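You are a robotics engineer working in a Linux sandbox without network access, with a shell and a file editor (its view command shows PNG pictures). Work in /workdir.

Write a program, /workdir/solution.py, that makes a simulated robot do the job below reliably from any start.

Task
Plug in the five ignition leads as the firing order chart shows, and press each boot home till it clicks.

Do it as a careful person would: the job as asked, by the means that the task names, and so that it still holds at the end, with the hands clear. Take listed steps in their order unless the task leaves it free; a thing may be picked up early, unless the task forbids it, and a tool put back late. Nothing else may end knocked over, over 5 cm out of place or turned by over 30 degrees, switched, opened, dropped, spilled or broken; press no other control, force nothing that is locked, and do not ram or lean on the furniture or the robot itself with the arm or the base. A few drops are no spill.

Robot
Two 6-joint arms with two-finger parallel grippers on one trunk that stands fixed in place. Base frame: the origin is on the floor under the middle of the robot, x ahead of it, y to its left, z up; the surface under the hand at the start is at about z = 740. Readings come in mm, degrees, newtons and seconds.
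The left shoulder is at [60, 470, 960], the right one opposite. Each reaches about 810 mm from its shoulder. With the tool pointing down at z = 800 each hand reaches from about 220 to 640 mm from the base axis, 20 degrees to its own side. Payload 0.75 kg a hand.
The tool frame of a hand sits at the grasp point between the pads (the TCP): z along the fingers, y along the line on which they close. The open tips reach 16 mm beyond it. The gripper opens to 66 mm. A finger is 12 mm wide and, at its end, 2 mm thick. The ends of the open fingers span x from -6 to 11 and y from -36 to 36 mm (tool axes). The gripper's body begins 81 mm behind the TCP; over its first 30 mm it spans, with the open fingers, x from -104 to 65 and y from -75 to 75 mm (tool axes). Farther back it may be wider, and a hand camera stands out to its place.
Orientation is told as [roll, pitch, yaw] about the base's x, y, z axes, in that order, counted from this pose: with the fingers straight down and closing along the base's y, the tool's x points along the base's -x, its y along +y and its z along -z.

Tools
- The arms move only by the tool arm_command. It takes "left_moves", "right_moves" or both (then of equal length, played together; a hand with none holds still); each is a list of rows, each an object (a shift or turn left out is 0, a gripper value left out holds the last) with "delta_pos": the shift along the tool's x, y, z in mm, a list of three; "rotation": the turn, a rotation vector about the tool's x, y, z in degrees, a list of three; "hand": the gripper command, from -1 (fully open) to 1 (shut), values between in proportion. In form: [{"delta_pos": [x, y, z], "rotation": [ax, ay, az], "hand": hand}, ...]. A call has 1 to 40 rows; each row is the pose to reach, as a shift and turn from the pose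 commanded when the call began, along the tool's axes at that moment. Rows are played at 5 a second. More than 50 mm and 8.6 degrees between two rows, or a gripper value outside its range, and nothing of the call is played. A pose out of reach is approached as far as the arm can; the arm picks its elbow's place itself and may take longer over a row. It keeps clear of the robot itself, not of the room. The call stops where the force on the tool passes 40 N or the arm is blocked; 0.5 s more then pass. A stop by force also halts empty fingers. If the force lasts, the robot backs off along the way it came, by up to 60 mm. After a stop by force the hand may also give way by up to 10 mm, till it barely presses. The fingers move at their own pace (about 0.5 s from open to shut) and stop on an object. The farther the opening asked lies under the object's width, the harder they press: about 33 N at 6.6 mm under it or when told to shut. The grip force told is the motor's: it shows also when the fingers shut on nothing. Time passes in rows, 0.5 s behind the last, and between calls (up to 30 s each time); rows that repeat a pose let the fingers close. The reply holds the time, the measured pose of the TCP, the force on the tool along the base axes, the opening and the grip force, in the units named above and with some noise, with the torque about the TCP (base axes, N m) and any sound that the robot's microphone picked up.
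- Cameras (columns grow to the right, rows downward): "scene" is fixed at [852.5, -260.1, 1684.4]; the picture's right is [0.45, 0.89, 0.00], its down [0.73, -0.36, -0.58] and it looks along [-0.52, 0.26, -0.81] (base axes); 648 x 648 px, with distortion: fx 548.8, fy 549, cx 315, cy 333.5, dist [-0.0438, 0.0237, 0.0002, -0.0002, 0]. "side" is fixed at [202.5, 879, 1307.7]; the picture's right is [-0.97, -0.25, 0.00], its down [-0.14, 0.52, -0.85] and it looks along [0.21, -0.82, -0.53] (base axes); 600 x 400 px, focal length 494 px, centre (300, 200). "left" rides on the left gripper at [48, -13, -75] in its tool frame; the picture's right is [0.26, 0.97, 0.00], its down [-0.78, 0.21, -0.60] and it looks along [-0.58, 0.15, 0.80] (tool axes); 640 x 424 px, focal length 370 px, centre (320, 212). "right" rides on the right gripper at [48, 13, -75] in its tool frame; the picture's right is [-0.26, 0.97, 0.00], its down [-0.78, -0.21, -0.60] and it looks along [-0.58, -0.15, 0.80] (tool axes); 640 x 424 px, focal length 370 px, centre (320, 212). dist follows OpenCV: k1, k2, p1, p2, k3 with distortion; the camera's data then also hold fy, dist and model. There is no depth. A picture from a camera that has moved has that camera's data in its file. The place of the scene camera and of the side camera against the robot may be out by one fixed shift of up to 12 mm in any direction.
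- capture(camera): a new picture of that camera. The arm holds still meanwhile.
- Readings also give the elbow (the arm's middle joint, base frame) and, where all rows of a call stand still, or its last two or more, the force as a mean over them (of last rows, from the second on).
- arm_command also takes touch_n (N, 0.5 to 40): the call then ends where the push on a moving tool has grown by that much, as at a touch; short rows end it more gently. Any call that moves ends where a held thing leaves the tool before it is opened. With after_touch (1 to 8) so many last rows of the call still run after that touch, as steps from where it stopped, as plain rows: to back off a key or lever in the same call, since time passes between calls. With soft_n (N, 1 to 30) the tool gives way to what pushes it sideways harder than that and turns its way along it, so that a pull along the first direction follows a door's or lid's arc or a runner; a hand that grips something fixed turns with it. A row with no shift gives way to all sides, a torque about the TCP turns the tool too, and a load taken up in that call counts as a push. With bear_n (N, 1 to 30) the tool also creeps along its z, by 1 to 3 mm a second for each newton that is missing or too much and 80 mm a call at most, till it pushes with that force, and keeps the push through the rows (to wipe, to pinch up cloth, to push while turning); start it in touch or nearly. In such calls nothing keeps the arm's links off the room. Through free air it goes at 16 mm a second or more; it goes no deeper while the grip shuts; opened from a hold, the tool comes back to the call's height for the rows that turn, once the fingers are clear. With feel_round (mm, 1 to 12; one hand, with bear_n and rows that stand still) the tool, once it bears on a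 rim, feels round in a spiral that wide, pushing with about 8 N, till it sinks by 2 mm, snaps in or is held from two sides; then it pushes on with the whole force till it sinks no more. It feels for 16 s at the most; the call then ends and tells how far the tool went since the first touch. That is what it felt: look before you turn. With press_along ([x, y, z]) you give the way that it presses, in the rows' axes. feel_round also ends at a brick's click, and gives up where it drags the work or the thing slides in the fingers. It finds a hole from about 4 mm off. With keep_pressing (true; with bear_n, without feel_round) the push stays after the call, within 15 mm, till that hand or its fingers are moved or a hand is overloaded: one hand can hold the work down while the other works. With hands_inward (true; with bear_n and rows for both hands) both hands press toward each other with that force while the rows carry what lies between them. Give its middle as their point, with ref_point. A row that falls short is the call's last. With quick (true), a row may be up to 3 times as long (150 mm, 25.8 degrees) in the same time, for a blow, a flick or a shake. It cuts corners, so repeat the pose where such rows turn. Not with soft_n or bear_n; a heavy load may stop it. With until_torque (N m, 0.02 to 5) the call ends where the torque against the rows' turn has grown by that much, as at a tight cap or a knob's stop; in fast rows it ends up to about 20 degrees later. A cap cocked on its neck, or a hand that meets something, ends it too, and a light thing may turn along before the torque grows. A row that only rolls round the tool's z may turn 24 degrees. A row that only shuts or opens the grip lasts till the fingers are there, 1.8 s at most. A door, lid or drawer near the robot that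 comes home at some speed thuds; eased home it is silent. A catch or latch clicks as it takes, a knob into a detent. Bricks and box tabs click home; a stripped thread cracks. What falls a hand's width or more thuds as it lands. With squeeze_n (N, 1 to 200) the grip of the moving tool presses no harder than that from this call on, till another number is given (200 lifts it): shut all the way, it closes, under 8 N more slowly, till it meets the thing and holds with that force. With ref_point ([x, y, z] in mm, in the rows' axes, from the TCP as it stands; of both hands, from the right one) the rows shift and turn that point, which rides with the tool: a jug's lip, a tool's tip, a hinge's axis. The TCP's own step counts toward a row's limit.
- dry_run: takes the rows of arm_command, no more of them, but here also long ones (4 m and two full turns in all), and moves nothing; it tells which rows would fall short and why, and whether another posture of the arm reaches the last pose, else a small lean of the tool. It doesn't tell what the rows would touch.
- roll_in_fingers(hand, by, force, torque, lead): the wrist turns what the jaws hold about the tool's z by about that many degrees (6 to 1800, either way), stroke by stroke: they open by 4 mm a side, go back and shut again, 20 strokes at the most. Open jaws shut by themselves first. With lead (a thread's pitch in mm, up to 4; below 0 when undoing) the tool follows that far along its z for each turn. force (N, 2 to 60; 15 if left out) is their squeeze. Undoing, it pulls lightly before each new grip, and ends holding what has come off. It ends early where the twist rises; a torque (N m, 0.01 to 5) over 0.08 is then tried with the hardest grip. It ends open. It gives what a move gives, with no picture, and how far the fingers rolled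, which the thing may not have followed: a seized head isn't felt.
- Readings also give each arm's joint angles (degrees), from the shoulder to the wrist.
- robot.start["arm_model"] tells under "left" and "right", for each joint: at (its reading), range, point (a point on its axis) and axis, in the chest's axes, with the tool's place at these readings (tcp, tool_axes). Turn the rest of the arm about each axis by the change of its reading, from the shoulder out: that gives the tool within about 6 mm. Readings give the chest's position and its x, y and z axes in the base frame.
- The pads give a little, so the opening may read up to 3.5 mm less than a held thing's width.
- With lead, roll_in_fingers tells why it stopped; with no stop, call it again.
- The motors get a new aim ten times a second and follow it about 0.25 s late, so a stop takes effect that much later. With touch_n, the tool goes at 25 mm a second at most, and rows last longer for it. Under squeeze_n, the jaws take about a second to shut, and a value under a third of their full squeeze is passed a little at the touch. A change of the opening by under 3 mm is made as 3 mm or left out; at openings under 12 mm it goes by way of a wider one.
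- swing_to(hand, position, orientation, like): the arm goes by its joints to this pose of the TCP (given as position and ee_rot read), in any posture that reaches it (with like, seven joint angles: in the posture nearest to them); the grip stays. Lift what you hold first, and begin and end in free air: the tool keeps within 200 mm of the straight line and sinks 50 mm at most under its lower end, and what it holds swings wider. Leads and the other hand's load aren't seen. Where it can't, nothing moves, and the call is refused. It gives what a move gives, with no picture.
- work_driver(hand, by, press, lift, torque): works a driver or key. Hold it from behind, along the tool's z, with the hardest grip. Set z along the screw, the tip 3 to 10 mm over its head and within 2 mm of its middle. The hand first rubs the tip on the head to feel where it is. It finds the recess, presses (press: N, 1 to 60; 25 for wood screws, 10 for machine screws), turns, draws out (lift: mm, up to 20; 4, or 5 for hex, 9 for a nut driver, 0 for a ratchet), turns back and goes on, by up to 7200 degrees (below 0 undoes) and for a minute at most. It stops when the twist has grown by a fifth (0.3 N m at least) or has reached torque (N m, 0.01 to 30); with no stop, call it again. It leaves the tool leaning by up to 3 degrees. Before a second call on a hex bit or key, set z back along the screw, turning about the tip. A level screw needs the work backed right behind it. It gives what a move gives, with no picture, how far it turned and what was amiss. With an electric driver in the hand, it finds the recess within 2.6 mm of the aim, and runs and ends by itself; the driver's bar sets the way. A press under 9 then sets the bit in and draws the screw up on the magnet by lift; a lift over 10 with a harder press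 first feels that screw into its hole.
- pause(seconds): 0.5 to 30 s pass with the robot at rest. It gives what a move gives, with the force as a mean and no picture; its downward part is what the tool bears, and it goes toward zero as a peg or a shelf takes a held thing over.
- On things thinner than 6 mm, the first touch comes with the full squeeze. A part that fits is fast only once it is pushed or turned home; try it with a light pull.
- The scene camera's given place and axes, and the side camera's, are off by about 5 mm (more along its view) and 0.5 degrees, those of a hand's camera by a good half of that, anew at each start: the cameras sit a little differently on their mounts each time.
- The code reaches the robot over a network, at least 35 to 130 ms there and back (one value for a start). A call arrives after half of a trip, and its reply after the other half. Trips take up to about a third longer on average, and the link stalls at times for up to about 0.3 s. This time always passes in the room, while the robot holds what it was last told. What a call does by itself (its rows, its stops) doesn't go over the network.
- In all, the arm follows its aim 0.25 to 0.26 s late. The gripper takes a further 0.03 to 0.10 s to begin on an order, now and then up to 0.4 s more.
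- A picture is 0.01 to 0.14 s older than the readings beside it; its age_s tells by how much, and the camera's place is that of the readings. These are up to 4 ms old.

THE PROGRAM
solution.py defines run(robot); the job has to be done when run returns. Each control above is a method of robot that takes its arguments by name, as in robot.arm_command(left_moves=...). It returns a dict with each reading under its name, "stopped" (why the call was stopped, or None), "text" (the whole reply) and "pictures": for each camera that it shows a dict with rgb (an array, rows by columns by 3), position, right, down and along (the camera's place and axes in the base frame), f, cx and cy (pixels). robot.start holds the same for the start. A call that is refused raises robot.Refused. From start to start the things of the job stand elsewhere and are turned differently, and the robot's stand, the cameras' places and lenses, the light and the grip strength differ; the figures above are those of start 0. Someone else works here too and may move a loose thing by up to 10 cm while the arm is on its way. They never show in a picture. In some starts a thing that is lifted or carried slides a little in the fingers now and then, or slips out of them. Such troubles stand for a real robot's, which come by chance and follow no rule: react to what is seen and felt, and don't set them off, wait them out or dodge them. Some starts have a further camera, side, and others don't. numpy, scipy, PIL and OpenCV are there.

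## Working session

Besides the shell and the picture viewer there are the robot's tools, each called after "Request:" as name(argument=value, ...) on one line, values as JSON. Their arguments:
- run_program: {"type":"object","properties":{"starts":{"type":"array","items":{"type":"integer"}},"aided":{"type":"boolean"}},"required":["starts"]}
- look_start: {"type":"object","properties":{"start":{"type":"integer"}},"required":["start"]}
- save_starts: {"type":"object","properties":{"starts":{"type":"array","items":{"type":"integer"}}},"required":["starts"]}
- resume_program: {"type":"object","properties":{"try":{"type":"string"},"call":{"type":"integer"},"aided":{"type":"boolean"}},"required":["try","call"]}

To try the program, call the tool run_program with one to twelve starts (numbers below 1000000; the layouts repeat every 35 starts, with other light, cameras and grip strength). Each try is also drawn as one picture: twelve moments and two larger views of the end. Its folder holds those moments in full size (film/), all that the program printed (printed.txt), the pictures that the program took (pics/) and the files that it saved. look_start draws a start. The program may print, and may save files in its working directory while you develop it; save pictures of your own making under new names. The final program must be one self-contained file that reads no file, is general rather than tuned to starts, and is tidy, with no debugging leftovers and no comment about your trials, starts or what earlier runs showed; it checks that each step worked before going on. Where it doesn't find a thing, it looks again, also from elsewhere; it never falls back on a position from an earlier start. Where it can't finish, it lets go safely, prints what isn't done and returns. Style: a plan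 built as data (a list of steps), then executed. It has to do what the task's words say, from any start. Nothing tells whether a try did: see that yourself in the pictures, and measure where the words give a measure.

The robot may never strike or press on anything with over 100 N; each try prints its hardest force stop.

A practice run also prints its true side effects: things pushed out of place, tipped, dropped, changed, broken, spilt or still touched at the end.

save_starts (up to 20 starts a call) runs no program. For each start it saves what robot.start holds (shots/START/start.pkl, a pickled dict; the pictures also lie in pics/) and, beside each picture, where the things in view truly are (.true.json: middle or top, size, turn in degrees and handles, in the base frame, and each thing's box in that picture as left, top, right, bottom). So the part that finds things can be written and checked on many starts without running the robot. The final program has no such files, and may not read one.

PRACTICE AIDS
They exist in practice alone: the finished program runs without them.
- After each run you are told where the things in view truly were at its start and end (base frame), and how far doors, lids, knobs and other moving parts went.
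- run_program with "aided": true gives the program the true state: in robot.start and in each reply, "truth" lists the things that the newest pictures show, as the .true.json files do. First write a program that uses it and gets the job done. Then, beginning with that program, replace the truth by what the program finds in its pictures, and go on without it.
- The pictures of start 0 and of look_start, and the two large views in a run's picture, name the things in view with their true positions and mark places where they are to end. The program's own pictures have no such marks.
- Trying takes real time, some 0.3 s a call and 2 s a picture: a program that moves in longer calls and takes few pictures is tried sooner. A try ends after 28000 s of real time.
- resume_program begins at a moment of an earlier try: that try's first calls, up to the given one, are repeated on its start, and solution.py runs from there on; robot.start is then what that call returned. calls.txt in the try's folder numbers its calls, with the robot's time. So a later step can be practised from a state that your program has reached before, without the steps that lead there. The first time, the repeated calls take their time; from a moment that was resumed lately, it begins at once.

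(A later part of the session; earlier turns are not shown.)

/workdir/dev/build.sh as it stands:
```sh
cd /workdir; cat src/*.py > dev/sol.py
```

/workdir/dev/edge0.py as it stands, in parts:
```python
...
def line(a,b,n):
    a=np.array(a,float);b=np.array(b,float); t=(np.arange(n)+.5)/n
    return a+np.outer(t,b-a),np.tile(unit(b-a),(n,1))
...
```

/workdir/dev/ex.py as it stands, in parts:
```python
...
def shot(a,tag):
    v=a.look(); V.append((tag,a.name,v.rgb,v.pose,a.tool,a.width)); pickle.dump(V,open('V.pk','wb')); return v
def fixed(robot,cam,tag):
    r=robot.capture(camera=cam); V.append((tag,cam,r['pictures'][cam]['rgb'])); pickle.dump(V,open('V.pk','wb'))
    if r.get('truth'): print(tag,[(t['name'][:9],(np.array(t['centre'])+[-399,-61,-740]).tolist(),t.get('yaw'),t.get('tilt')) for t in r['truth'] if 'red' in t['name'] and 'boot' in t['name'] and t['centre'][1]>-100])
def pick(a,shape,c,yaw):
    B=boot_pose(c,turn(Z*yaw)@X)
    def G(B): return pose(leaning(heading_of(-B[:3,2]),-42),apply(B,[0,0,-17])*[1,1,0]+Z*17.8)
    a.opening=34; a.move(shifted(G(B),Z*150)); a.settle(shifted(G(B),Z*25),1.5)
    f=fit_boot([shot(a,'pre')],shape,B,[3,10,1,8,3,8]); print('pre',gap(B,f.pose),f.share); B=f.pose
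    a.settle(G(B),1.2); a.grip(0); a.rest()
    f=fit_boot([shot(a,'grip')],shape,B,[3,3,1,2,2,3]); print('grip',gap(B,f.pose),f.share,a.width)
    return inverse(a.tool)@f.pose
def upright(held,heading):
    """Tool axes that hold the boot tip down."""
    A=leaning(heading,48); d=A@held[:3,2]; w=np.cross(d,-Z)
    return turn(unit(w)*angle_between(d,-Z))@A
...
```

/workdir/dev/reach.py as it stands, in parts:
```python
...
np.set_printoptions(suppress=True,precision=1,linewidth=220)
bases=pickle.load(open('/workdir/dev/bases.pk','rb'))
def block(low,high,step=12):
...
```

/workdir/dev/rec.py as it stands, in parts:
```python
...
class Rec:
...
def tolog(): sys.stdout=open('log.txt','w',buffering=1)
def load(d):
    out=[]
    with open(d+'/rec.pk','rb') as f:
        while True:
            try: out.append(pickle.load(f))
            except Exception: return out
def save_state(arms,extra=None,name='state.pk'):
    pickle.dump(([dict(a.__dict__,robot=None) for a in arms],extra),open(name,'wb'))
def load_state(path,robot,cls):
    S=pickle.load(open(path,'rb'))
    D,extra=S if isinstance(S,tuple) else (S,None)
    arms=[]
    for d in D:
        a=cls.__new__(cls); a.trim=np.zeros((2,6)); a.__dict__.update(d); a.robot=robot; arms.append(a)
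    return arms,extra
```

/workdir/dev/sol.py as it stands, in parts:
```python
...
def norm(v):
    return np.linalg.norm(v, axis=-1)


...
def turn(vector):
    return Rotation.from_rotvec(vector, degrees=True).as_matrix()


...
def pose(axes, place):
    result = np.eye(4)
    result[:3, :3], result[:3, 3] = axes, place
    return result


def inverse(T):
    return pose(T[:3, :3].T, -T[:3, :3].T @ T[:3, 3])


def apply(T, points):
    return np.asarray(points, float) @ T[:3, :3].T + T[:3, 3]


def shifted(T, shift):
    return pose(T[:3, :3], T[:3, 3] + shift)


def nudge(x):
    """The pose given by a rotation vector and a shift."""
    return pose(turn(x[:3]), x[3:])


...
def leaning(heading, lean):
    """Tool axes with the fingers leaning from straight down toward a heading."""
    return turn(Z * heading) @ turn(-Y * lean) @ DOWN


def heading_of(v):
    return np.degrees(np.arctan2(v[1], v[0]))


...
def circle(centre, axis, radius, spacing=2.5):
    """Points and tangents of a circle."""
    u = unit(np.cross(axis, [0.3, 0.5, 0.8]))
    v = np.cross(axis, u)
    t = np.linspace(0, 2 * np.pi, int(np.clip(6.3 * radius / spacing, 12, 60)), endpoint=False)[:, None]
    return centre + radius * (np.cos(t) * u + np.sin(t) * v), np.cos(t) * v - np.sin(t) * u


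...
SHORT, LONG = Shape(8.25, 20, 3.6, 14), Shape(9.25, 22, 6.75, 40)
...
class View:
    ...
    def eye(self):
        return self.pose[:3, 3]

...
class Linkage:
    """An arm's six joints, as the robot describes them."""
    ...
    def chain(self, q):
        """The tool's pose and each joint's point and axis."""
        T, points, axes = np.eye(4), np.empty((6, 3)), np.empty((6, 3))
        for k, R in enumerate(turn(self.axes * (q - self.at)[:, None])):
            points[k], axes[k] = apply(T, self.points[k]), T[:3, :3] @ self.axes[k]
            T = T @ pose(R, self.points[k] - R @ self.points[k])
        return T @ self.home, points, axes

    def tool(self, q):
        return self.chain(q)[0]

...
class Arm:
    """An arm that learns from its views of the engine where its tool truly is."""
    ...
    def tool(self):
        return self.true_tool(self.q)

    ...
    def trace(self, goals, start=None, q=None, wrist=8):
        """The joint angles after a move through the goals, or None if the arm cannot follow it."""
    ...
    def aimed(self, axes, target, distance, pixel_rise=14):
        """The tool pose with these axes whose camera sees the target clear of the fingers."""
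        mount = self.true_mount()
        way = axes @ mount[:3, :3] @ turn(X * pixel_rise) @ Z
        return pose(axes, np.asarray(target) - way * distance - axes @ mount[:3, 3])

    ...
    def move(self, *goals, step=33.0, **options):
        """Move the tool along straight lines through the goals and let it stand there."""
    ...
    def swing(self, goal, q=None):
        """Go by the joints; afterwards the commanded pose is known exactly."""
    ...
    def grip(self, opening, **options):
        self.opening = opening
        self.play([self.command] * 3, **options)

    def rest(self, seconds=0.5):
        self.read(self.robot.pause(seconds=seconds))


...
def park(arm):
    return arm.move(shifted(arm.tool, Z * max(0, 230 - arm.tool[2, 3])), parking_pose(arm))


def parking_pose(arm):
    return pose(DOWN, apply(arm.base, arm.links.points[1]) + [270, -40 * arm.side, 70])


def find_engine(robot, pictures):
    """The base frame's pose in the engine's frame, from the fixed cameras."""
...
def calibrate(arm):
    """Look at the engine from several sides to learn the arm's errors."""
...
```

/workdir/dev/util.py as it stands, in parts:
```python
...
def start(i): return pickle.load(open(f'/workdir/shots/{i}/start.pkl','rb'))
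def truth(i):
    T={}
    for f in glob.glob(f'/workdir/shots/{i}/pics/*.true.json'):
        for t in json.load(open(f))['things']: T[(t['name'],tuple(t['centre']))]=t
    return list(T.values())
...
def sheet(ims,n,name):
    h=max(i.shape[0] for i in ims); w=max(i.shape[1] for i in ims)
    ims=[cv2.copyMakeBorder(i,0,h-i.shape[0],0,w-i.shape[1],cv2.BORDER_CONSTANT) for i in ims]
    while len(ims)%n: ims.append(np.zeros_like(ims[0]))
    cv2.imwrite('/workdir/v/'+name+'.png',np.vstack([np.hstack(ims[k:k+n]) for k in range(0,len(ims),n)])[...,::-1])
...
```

```bash
cd /workdir; cat > solution.py <<'E'
import sys; sys.path.insert(0,'/workdir/dev')
from ex import *
def run(robot):
    rec.tolog(); robot=rec.Rec(robot)
    (a,b),_=rec.load_state('/workdir/dev/state0.pk',robot,Arm)
    print(a.name,a.tool,b.tool)
    off=np.array([-399,-61,-740]); w=turn(Z*212)@X
    held=pick(a,LONG,np.array([337,226,749.25])+off-4*w,212)
    print(held)
    a.move(shifted(a.tool,Z*300))
    H=upright(held,-60)
    a.move(pose(H,(-150,60,400)))
    a.move(pose(H,(-170,-60,420)))
    a.rest(2)
    fixed(robot,'scene','hang'); fixed(robot,'side','hang')
    print([t for t in robot.truth if 'boot' in t['name']])
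    for hd,lean,d in ((60,10,260),(90,10,260),(60,60,200)):
        T=b.aimed(leaning(hd,lean),(-110,-20,175),d); print(T[:3,3],b.trace([T],wrist=-200))
        b.move(T); b.rest(); shot(b,'look'); print([t for t in robot.truth if 'boot' in t['name']])
    rec.save_state([a,b],held)
E
```

```text
(no output)
```

Request:
resume_program(try="006_start0", call=42, aided=true)

```text
start 0: the program ran to its end; ended at 98 s after 22 calls; force stops 0; side effects: spark lead b is still touched; picture: runs/013_start0/film.png
truly, at the start (base frame, mm): red ignition lead middle [517.0, 479.0, 744.0]; red short boot middle [402.0, 426.0, 748.0], turned 126.0 degrees; red long boot middle [423.0, 377.0, 749.0], turned 126.0 degrees; red ignition lead middle [437.0, 321.0, 744.0]; red short boot middle [319.0, 277.0, 748.0], turned 122.0 degrees; red long boot middle [337.0, 226.0, 749.0], turned 122.0 degrees; red ignition lead middle [495.0, -293.0, 744.0]; red short boot middle [395.0, -216.0, 748.0], turned 65.0 degrees; red long boot middle [362.0, -258.0, 749.0], turned 65.0 degrees; red ignition lead middle [371.0, -294.0, 746.0]; red short boot middle [243.0, -269.0, 748.0], turned 113.0 degrees; red long boot middle [253.0, -321.0, 749.0], turned 113.0 degrees; black ignition lead middle [228.0, 72.0, 744.0]; black short boot middle [225.0, 229.0, 748.0], turned 1.0 degrees; black short boot middle [231.0, -85.0, 748.0], turned -179.0 degrees
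truly, at the end (base frame, mm): red ignition lead middle [517.0, 480.0, 744.0]; red short boot middle [402.0, 426.0, 748.0], turned 126.0 degrees; red long boot middle [423.0, 377.0, 749.0], turned 127.0 degrees; red ignition lead middle [326.0, 9.0, 1175.0]; red short boot middle [312.0, 13.0, 1009.0], turned -50.0 degrees; red long boot middle [231.0, -7.0, 1132.0], turned -38.0 degrees; red ignition lead middle [495.0, -293.0, 744.0]; red short boot middle [395.0, -216.0, 748.0], turned 65.0 degrees; red long boot middle [362.0, -258.0, 749.0], turned 65.0 degrees; red ignition lead middle [371.0, -294.0, 746.0]; red short boot middle [243.0, -269.0, 748.0], turned 113.0 degrees; red long boot middle [253.0, -321.0, 749.0], turned 113.0 degrees; black ignition lead middle [228.0, 72.0, 744.0]; black short boot middle [225.0, 229.0, 748.0], turned 1.0 degrees; black short boot middle [231.0, -85.0, 748.0], turned -179.0 degrees
```

```bash
cd /workdir/dev; cut -c1-900 ../runs/013_start0/log.txt; python3 -c "
from util import *
V=pickle.load(open('/workdir/runs/013_start0/V.pk','rb'))
sheet([v[2] for v in V[1:]],2,'a')"
```

```text
left [[ -1.     0.    -0.01 -77.7 ]
 [  0.     1.     0.01 359.86]
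 [  0.01   0.01  -1.   280.37]
 [  0.     0.     0.     1.  ]] [[  -1.     -0.     -0.01  -72.32]
 [  -0.      1.     -0.   -495.98]
 [   0.01   -0.     -1.    280.43]
 [   0.      0.      0.      1.  ]]
pre [ 0.68  0.37 -0.   -0.58  0.69 -1.24] 0.8058763407551706
grip [-0.49  0.13 -0.   -0.59  0.15 -0.07] 0.7625933581724609 16.4
[[-0.01  0.67  0.74  7.78]
 [-1.    0.   -0.01 -0.46]
 [-0.01 -0.74  0.67 16.92]
 [ 0.    0.    0.    1.  ]]
hang [('red short', [3.0, 365.0, 8.0], 126.0, 90), ('red long ', [24.0, 316.0, 9.0], 127.0, 90), ('red short', [-94.0, -45.0, 276.0], -46.0, 16), ('red long ', [-168.0, -68.0, 397.0], -37.0, 1)]
hang [('red short', [3.0, 365.0, 8.0], 126.0, 90), ('red long ', [24.0, 316.0, 9.0], 127.0, 90), ('red short', [-94.0, -45.0, 276.0], -46.0, 16), ('red long ', [-168.0, -68.0, 397.0], -37.0, 1)]
[{'name': 'red short boot', 'centre': [402.0, 426.0, 748.0], 'size': [17.0, 17.0, 44.0], 'yaw': 126.0, 'tilt': 90, 'foot_top_z': [737.0, 759.0]}, {'name': 'red long boot', 'centre': [423.0, 377.0, 749.0], 'size': [19.0, 19.0, 72.0], 'yaw': 127.0, 'tilt': 90, 'foot_top_z': [736.0, 761.0]}, {'name': 'red short boot', 'centre': [305.0, 16.0, 1016.0], 'size': [17.0, 17.0, 44.0], 'yaw': -46.0, 'tilt': 16, 'foot_top_z': [991.0, 1040.0]}, {'name': 'red long boot', 'centre': [231.0, -7.0, 1137.0], 'size': [19.0, 19.0, 72.0], 'yaw': -37.0, 'tilt': 1, 'foot_top_z': [1101.0, 1173.0]}, {'name': 'red short boot', 'centre': [395.0, -216.0, 748.0], 'size': [17.0, 17.0, 44.0], 'yaw': 65.0, 'tilt': 90, 'foot_top_z': [737.0, 759.0]}, {'name': 'red long boot', 'centre': [362.0, -258.0, 749.0], 'size': [19.0, 19.0, 72.0], 'yaw': 65.0, 'tilt': 90, 'foot_top_z': [736.0, 761.0]}, {'name': 'red short boot', 'ce
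[-160.28  -76.    330.97] [70.41 21.38 59.33 -6.57 90.93 11.78]
  [14 arm_command] {'right hand out of reach, approached as far as the arm can': 'row 16 (row 16: the arm would meet the other arm; short by 4.0 mm and 0.0 degrees)'}
[{'name': 'red short boot', 'centre': [402.0, 426.0, 748.0], 'size': [17.0, 17.0, 44.0], 'yaw': 126.0, 'tilt': 90, 'foot_top_z': [737.0, 759.0]}, {'name': 'red long boot', 'centre': [423.0, 377.0, 749.0], 'size': [19.0, 19.0, 72.0], 'yaw': 127.0, 'tilt': 90, 'foot_top_z': [736.0, 761.0]}, {'name': 'red short boot', 'centre': [322.0, 33.0, 1023.0], 'size': [17.0, 17.0, 44.0], 'yaw': -45.0, 'tilt': 15, 'foot_top_z': [999.0, 1047.0]}, {'name': 'red long boot', 'centre': [248.0, 7.0, 1144.0], 'size': [19.0, 19.0, 72.0], 'yaw': -35.0, 'tilt': 1, 'foot_top_z': [1107.0, 1180.0]}, {'name': 'red short boot', 'centre': [395.0, -216.0, 748.0], 'size': [17.0, 17.0, 44.0], 'yaw': 65.0, 'tilt': 90, 'foot_top_z': [737.0, 759.0]}, {'name': 'red long boot', 'centre': [362.0, -258.0, 749.0], 'size': [19.0, 19.0, 72.0], 'yaw': 65.0, 'tilt': 90, 'foot_top_z': [736.0, 761.0]}, {'name': 'red short boot', 'cen
[-125.55  -93.64  330.97] [ 63.37  21.77  58.68  -0.37  92.22 -24.68]
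[{'name': 'red short boot', 'centre': [402.0, 426.0, 748.0], 'size': [17.0, 17.0, 44.0], 'yaw': 126.0, 'tilt': 90, 'foot_top_z': [737.0, 759.0]}, {'name': 'red long boot', 'centre': [423.0, 377.0, 749.0], 'size': [19.0, 19.0, 72.0], 'yaw': 127.0, 'tilt': 90, 'foot_top_z': [736.0, 761.0]}, {'name': 'red short boot', 'centre': [301.0, 25.0, 1029.0], 'size': [17.0, 17.0, 44.0], 'yaw': -43.0, 'tilt': 16, 'foot_top_z': [1005.0, 1053.0]}, {'name': 'red long boot', 'centre': [233.0, -3.0, 1145.0], 'size': [19.0, 19.0, 72.0], 'yaw': -37.0, 'tilt': 2, 'foot_top_z': [1109.0, 1181.0]}, {'name': 'red short boot', 'centre': [395.0, -216.0, 748.0], 'size': [17.0, 17.0, 44.0], 'yaw': 65.0, 'tilt': 90, 'foot_top_z': [737.0, 759.0]}, {'name': 'red long boot', 'centre': [362.0, -258.0, 749.0], 'size': [19.0, 19.0, 72.0], 'yaw': 65.0, 'tilt': 90, 'foot_top_z': [736.0, 761.0]}, {'name': 'red short boot', 'c
[-172.31 -108.42  210.18] [  74.35    2.4   131.47 -143.09   17.89  148.91]
  [20 arm_command] {'right hand out of reach, approached as far as the arm can': "row 9 (row 9: the arm can't take that pose from this posture; short by 15.0 mm and 5.0 degrees)"}
[{'name': 'red short boot', 'centre': [402.0, 426.0, 748.0], 'size': [17.0, 17.0, 44.0], 'yaw': 126.0, 'tilt': 90, 'foot_top_z': [737.0, 759.0]}, {'name': 'red long boot', 'centre': [423.0, 377.0, 749.0], 'size': [19.0, 19.0, 72.0], 'yaw': 127.0, 'tilt': 90, 'foot_top_z': [736.0, 761.0]}, {'name': 'red short boot', 'centre': [319.0, 15.0, 1010.0], 'size': [17.0, 17.0, 44.0], 'yaw': -50.0, 'tilt': 12, 'foot_top_z': [986.0, 1034.0]}, {'name': 'red long boot', 'centre': [231.0, -7.0, 1132.0], 'size': [19.0, 19.0, 72.0], 'yaw': -38.0, 'tilt': 3, 'foot_top_z': [1096.0, 1169.0]}, {'name': 'red short boot', 'centre': [395.0, -216.0, 748.0], 'size':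 [17.0, 17.0, 44.0], 'yaw': 65.0, 'tilt': 90, 'foot_top_z': [737.0, 759.0]}, {'name': 'red long boot', 'centre': [362.0, -258.0, 749.0], 'size': [19.0, 19.0, 72.0], 'yaw': 65.0, 'tilt': 90, 'foot_top_z': [736.0, 761.0]}, {'name': 'red short boot', 'ce
```

View /workdir/v/a.png

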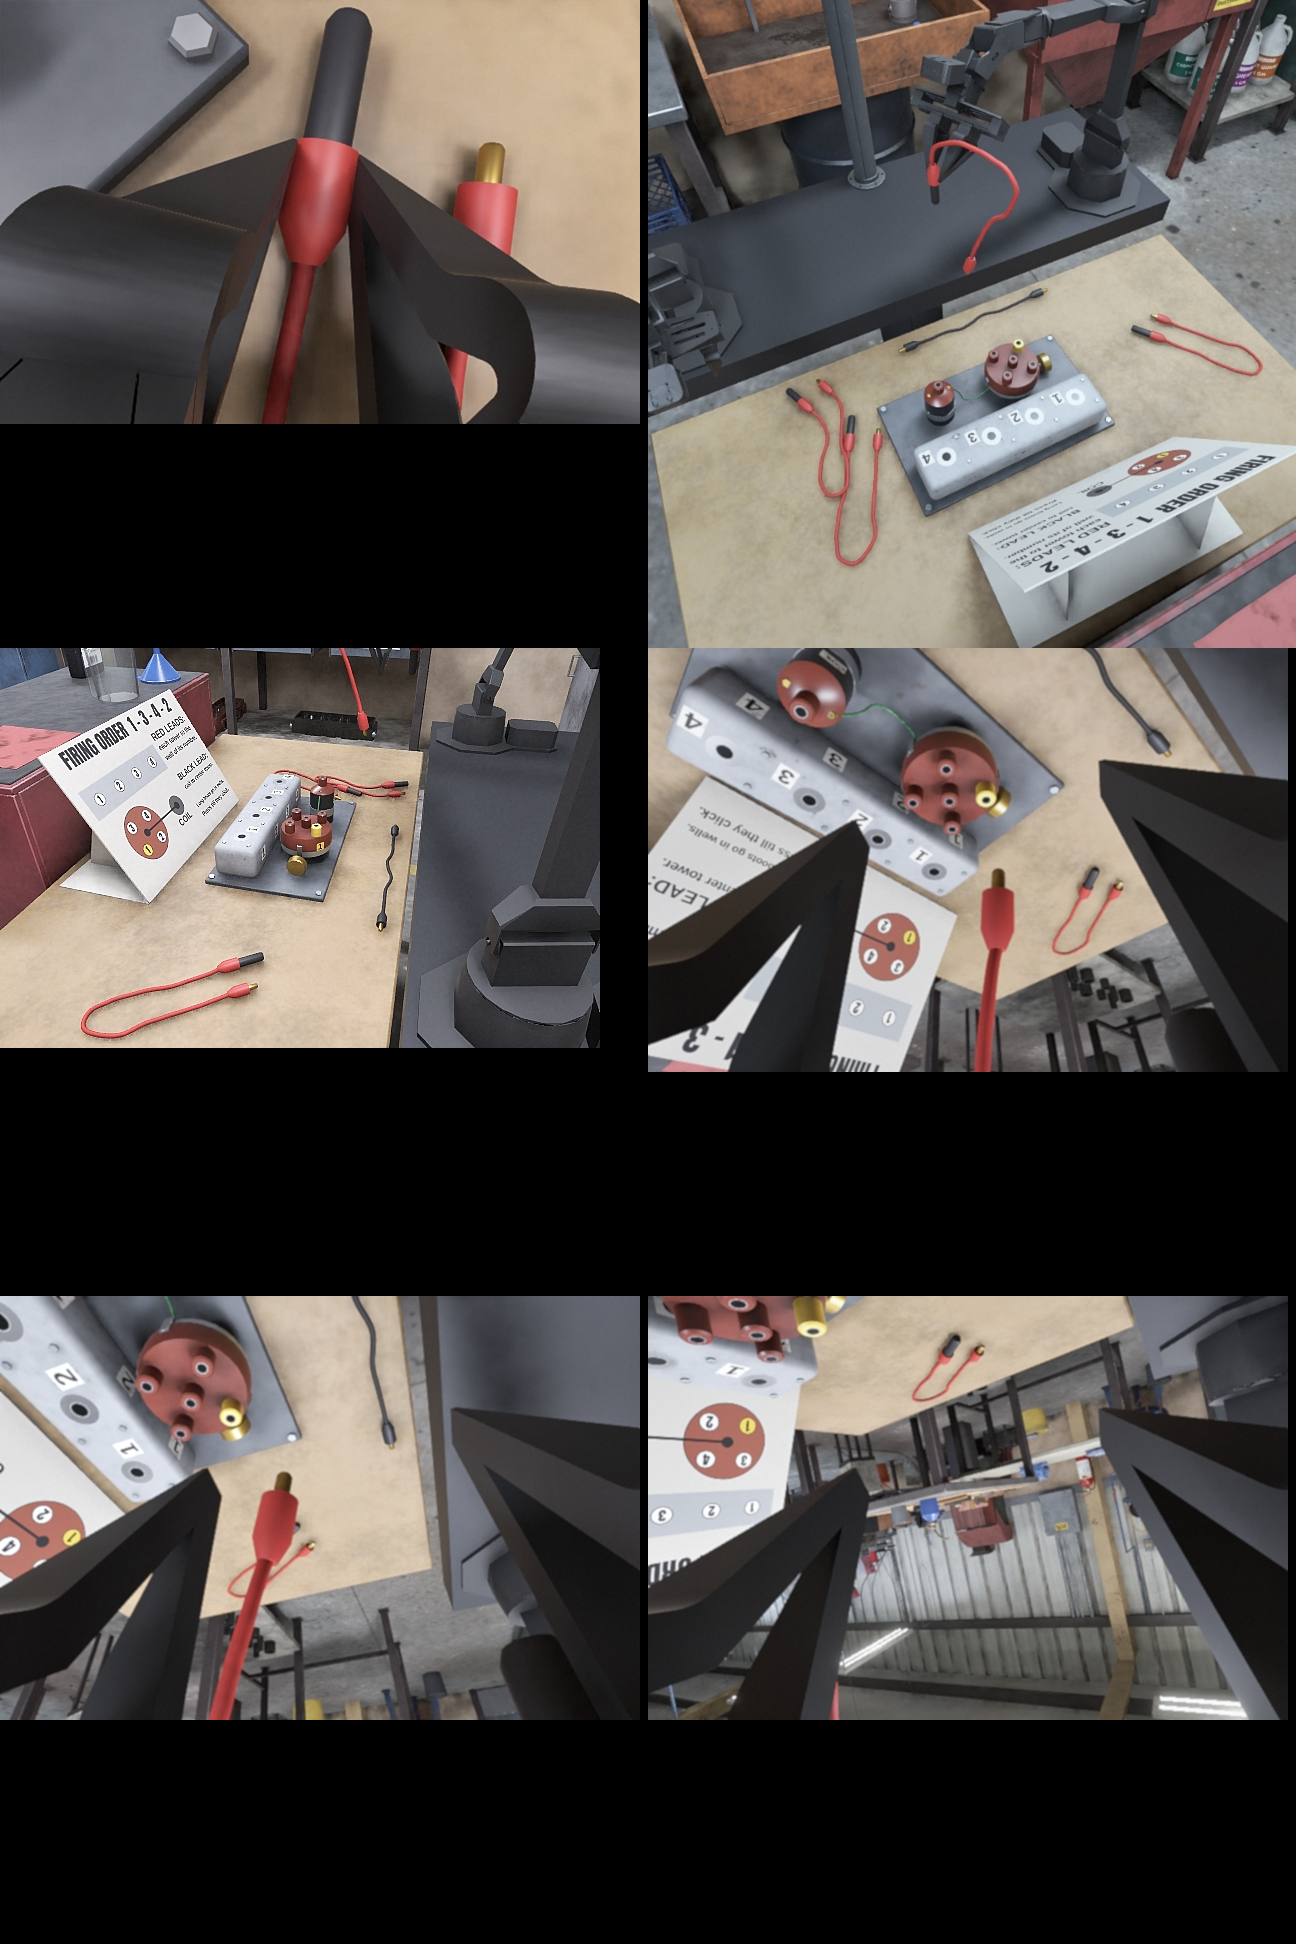

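```bash
cd /workdir; cat > solution.py <<'E'
import sys; sys.path.insert(0,'/workdir/dev')
from ex import *
off=np.array([-399,-61,-740])
def free(robot,a,tag,cam='scene'):
    r=robot.capture(camera=cam); V.append((tag,cam,r['pictures'][cam]['rgb'])); pickle.dump(V,open('V.pk','wb'))
    for t in r['truth']:
        if 'boot' in t['name'] and t['centre'][2]>790 and norm(t['centre']+off-a.tool[:3,3])>40:
            d=t['centre']+off-a.tool[:3,3]; hd=heading_of(-np.cross(a.tool[:3,1],Z)*-1)
            print(tag,t['name'],'ahead,left,up',turn(-Z*hd)@d,'tilt',t.get('tilt'),'hd',round(hd))
def run(robot):
    rec.tolog(); robot=rec.Rec(robot)
    (a,b),_=rec.load_state('/workdir/dev/state0.pk',robot,Arm)
    w=turn(Z*212)@X
    held=pick(a,LONG,np.array([337,226,749.25])+off-4*w,212)
    a.move(shifted(a.tool,Z*300))
    for lean in(-42,-20,0,20,48,20,0,-20):
        T=pose(leaning(-45,lean),(-130,130,400)); print(a.trace([T],wrist=-200))
        a.move(T); a.rest(1.5); free(robot,a,lean)
    for k in range(4): a.rest(.5); free(robot,a,'t')
    a.move(pose(leaning(20,-20),(0,300,400))); a.move(pose(leaning(20,-42),(-50,280,200))); a.move(pose(leaning(20,-42),(-120,240,22))); a.grip(40)
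    a.move(shifted(a.tool,Z*200)); fixed(robot,'scene','laid')
    rec.save_state([a,b],held)
E
```

```text
(no output)
```

Request:
resume_program(try="006_start0", call=42, aided=true)

```text
start 0: the program ran to its end; ended at 130 s after 46 calls; force stops 0; side effects: none; picture: runs/014_start0/film.png
truly, at the start (base frame, mm): red ignition lead middle [517.0, 479.0, 744.0]; red short boot middle [402.0, 426.0, 748.0], turned 126.0 degrees; red long boot middle [423.0, 377.0, 749.0], turned 126.0 degrees; red ignition lead middle [437.0, 321.0, 744.0]; red short boot middle [319.0, 277.0, 748.0], turned 122.0 degrees; red long boot middle [337.0, 226.0, 749.0], turned 122.0 degrees; red ignition lead middle [495.0, -293.0, 744.0]; red short boot middle [395.0, -216.0, 748.0], turned 65.0 degrees; red long boot middle [362.0, -258.0, 749.0], turned 65.0 degrees; red ignition lead middle [371.0, -294.0, 746.0]; red short boot middle [243.0, -269.0, 748.0], turned 113.0 degrees; red long boot middle [253.0, -321.0, 749.0], turned 113.0 degrees; black ignition lead middle [228.0, 72.0, 744.0]; black short boot middle [225.0, 229.0, 748.0], turned 1.0 degrees; black short boot middle [231.0, -85.0, 748.0], turned -179.0 degrees
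truly, at the end (base frame, mm): red ignition lead middle [516.0, 482.0, 744.0]; red short boot middle [398.0, 436.0, 748.0], turned 126.0 degrees; red long boot middle [423.0, 378.0, 749.0], turned 127.0 degrees; red ignition lead middle [435.0, 293.0, 746.0]; red short boot middle [453.0, 451.0, 751.0], turned -9.0 degrees; red long boot middle [262.0, 301.0, 749.0], turned 74.0 degrees; red ignition lead middle [495.0, -293.0, 744.0]; red short boot middle [395.0, -216.0, 748.0], turned 65.0 degrees; red long boot middle [362.0, -258.0, 749.0], turned 65.0 degrees; red ignition lead middle [371.0, -294.0, 746.0]; red short boot middle [243.0, -269.0, 748.0], turned 113.0 degrees; red long boot middle [253.0, -321.0, 749.0], turned 113.0 degrees; black ignition lead middle [228.0, 72.0, 744.0]; black short boot middle [225.0, 229.0, 748.0], turned 1.0 degrees; black short boot middle [231.0, -85.0, 748.0], turned -179.0 degrees
```

```bash
cd /workdir/dev; cut -c1-300 ../runs/014_start0/log.txt; python3 -c "
from util import *
V=pickle.load(open('/workdir/runs/014_start0/V.pk','rb'))
sheet([v[2][:420,250:] for v in V[2:9]+V[-1:]],4,'a')"
```

```text
pre [ 0.7   0.36 -0.   -0.55  0.64 -1.19] 0.796753121583025
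grip [-0.34  0.22 -0.   -0.28 -0.28 -0.29] 0.7475018175284276 16.4
None
  [9 arm_command] {'left hand out of reach, approached as far as the arm can': 'row 5 (row 5: joint 5 at its end (1 is at the shoulder); short by 7.0 mm and 4.0 degrees)'}
None
  [12 arm_command] {'left hand out of reach, approached as far as the arm can': 'row 1 (row 1: joint 5 at its end (1 is at the shoulder); short by 12.0 mm and 4.0 degrees)'}
None
0 red short boot ahead,left,up [  97.64   56.21 -239.56] tilt 19 hd -46
[ 55.94 -12.92  90.91  -5.37  83.44   7.51]
20 red short boot ahead,left,up [  84.12   57.85 -191.46] tilt 17 hd -45
[ 59.91 -28.93 114.51 -16.07  49.32  16.64]
48 red short boot ahead,left,up [  13.6    73.99 -140.7 ] tilt 16 hd -46
[ 55.94 -12.92  90.91  -5.37  83.44   7.51]
20 red short boot ahead,left,up [  84.15   57.69 -192.67] tilt 17 hd -46
[ 53.95   0.61  73.82  -1.85 106.68   5.64]
0 red short boot ahead,left,up [  97.53   55.26 -240.65] tilt 19 hd -46
None
  [30 arm_command] {'left hand out of reach, approached as far as the arm can': 'row 8 (row 8: joint 5 at its end (1 is at the shoulder); short by 3.0 mm and 2.0 degrees)'}
-20 red short boot ahead,left,up [  98.65   56.78 -279.06] tilt 20 hd -46
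t red short boot ahead,left,up [  98.58   56.71 -279.06] tilt 20 hd -46
t red short boot ahead,left,up [  98.51   56.64 -279.06] tilt 20 hd -46
t red short boot ahead,left,up [  98.51   56.64 -279.06] tilt 20 hd -46
t red short boot ahead,left,up [  99.14   57.28 -279.06] tilt 20 hd -46
laid [('red short', [-1.0, 375.0, 8.0], 126.0, 90), ('red long ', [24.0, 317.0, 9.0], 127.0, 90), ('red short', [54.0, 390.0, 11.0], -9.0, 83), ('red long ', [-137.0, 240.0, 9.0], 74.0, 90)]
```

View /workdir/v/a.png

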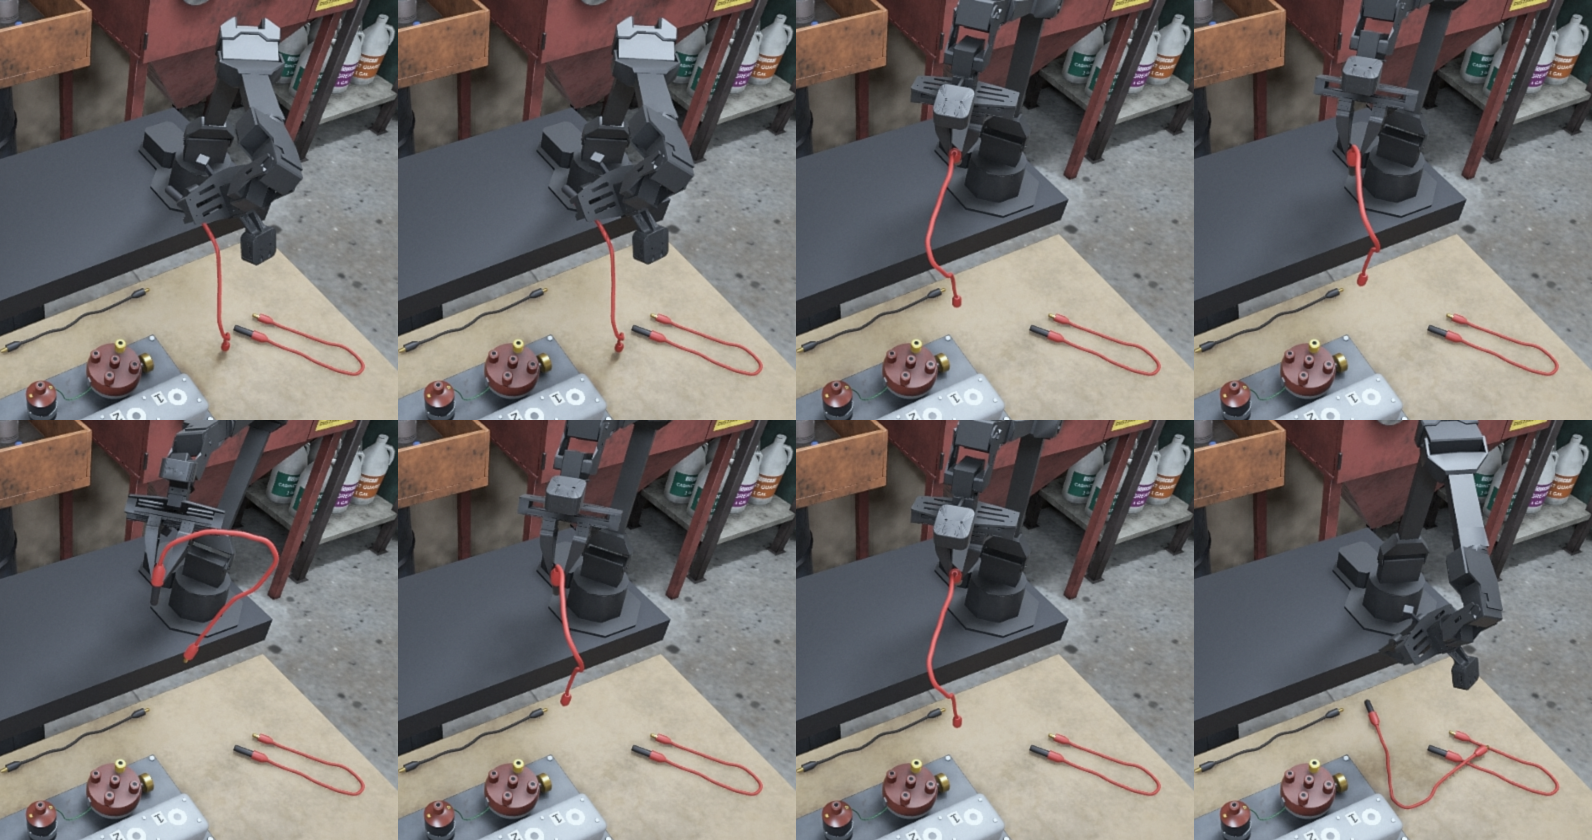

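```bash
cd /workdir/dev; cat > t5.py <<'E'
from util import *
from sol import *
np.set_printoptions(suppress=True,precision=0,linewidth=220)
bases=pickle.load(open('bases.pk','rb'))
im=np.full((900,1500,3),255,np.uint8)
def px(p): return (int(750-p[1]*1.1),int(850-p[0]*1.1))
for x in range(0,800,100): cv2.line(im,px((x,-700)),px((x,700)),(220,220,220)); cv2.putText(im,str(x),px((x,660)),0,.4,(0,0,0))
for y in range(-600,700,100): cv2.line(im,px((0,y)),px((750,y)),(220,220,220)); cv2.putText(im,str(y),px((10,y)),0,.4,(0,0,0))
for i in range(35):
    seen=set()
    for t in truth(i):
        if 'boot' in t['name']:
            c=np.array(t['centre']); w=turn(Z*(t['yaw']+90))@X
            col={'red long boot':(0,0,255),'red short boot':(255,0,0),'black short boot':(0,0,0)}[t['name']]
            cv2.line(im,px(c-w*15),px(c+w*15),col,2); cv2.circle(im,px(c+w*15),3,col,-1)
            if c[2]>750.5: cv2.putText(im,f'{i}:{c[2]-740:.0f}',px(c),0,.45,(0,140,0))
    e=inverse(bases[i])[:3,3]; cv2.circle(im,px(e),4,(0,160,0),-1)
cv2.imwrite('../v/a.png',im[...,::-1])
E
python3 t5.py
```

```text
(no output)
```

View /workdir/v/a.png

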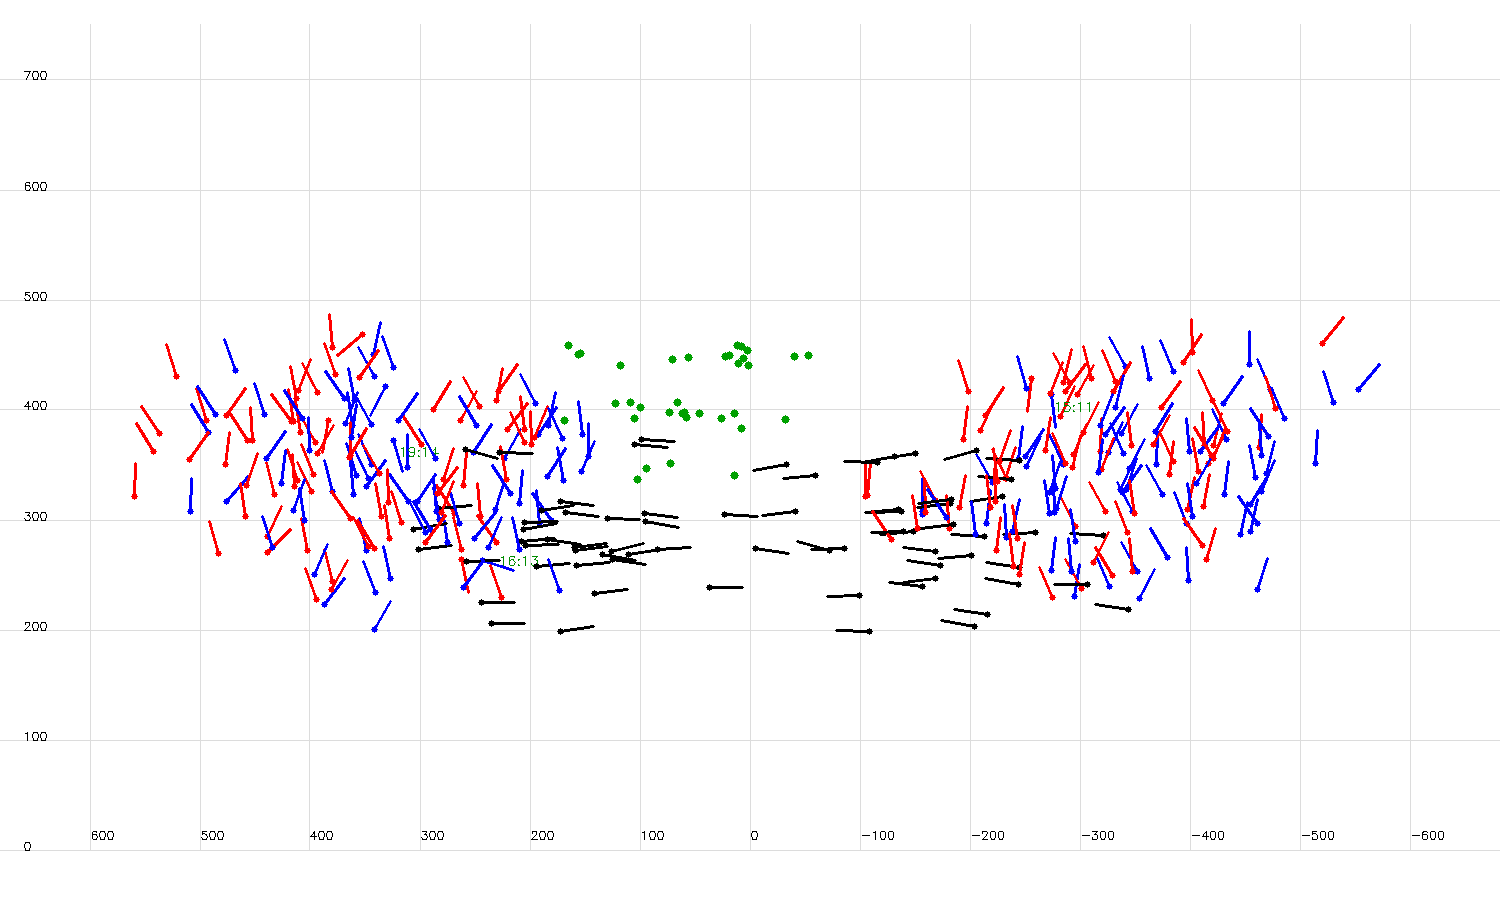

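```bash
cd /workdir; sh dev/build.sh; cat > solution.py <<'E'
import sys; sys.path.insert(0,'/workdir/dev')
from ex import *
def run(robot):
    rec.tolog(); robot=rec.Rec(robot)
    base=find_engine(robot,robot.start['pictures']); print(base)
    arms=[Arm(robot,n,base) for n in('left','right')]
    for a in arms: a.swing(parking_pose(a))
    for a in arms:
        calibrate(a); park(a)
    rec.save_state(arms,robot.n,'state0.pk'); print('calls',robot.n)
    TR=[]
    for a in arms:
        for y in(420,220,20):
            for lean in (-10,-5,0,5,10,15):
                T=a.aimed(leaning(-a.side*(0 if y>300 else 25),lean),apply(base,(300,y*a.side,745)),370,12)
                if a.trace([T]) is not None: break
            print(a.name,y,lean,T[:3,3]); a.move(T); a.rest(); shot(a,'survey'); TR+=robot.truth or []
        park(a)
    pickle.dump((TR,[nudge(a.errors[12:])@a.base for a in arms]),open('TR.pk','wb'))
E
python3 - <<'E'
import sys; sys.path.insert(0,'/workdir/dev')
from util import *
from sol import *
np.set_printoptions(suppress=True,precision=0,linewidth=220)
m=start(0)['arm_model']['left']; L=Linkage(m,np.eye(4)); T,p,ax=L.chain(L.at); print(p,norm(np.diff(p,axis=0)),apply(inverse(T),p))
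E
```

```text
[[ 60. 470. -48.]
 [ 60. 470.   0.]
 [129. 386. 286.]
 [256. 232. 301.]
 [319. 155. 308.]
 [318. 157. 204.]] [ 48. 306. 200. 100. 105.] [[ 256.  308.  166.]
 [ 256.  309.  118.]
 [ 191.  230. -171.]
 [  63.   77. -190.]
 [  -0.    0. -200.]
 [  -0.   -0.  -95.]]
```

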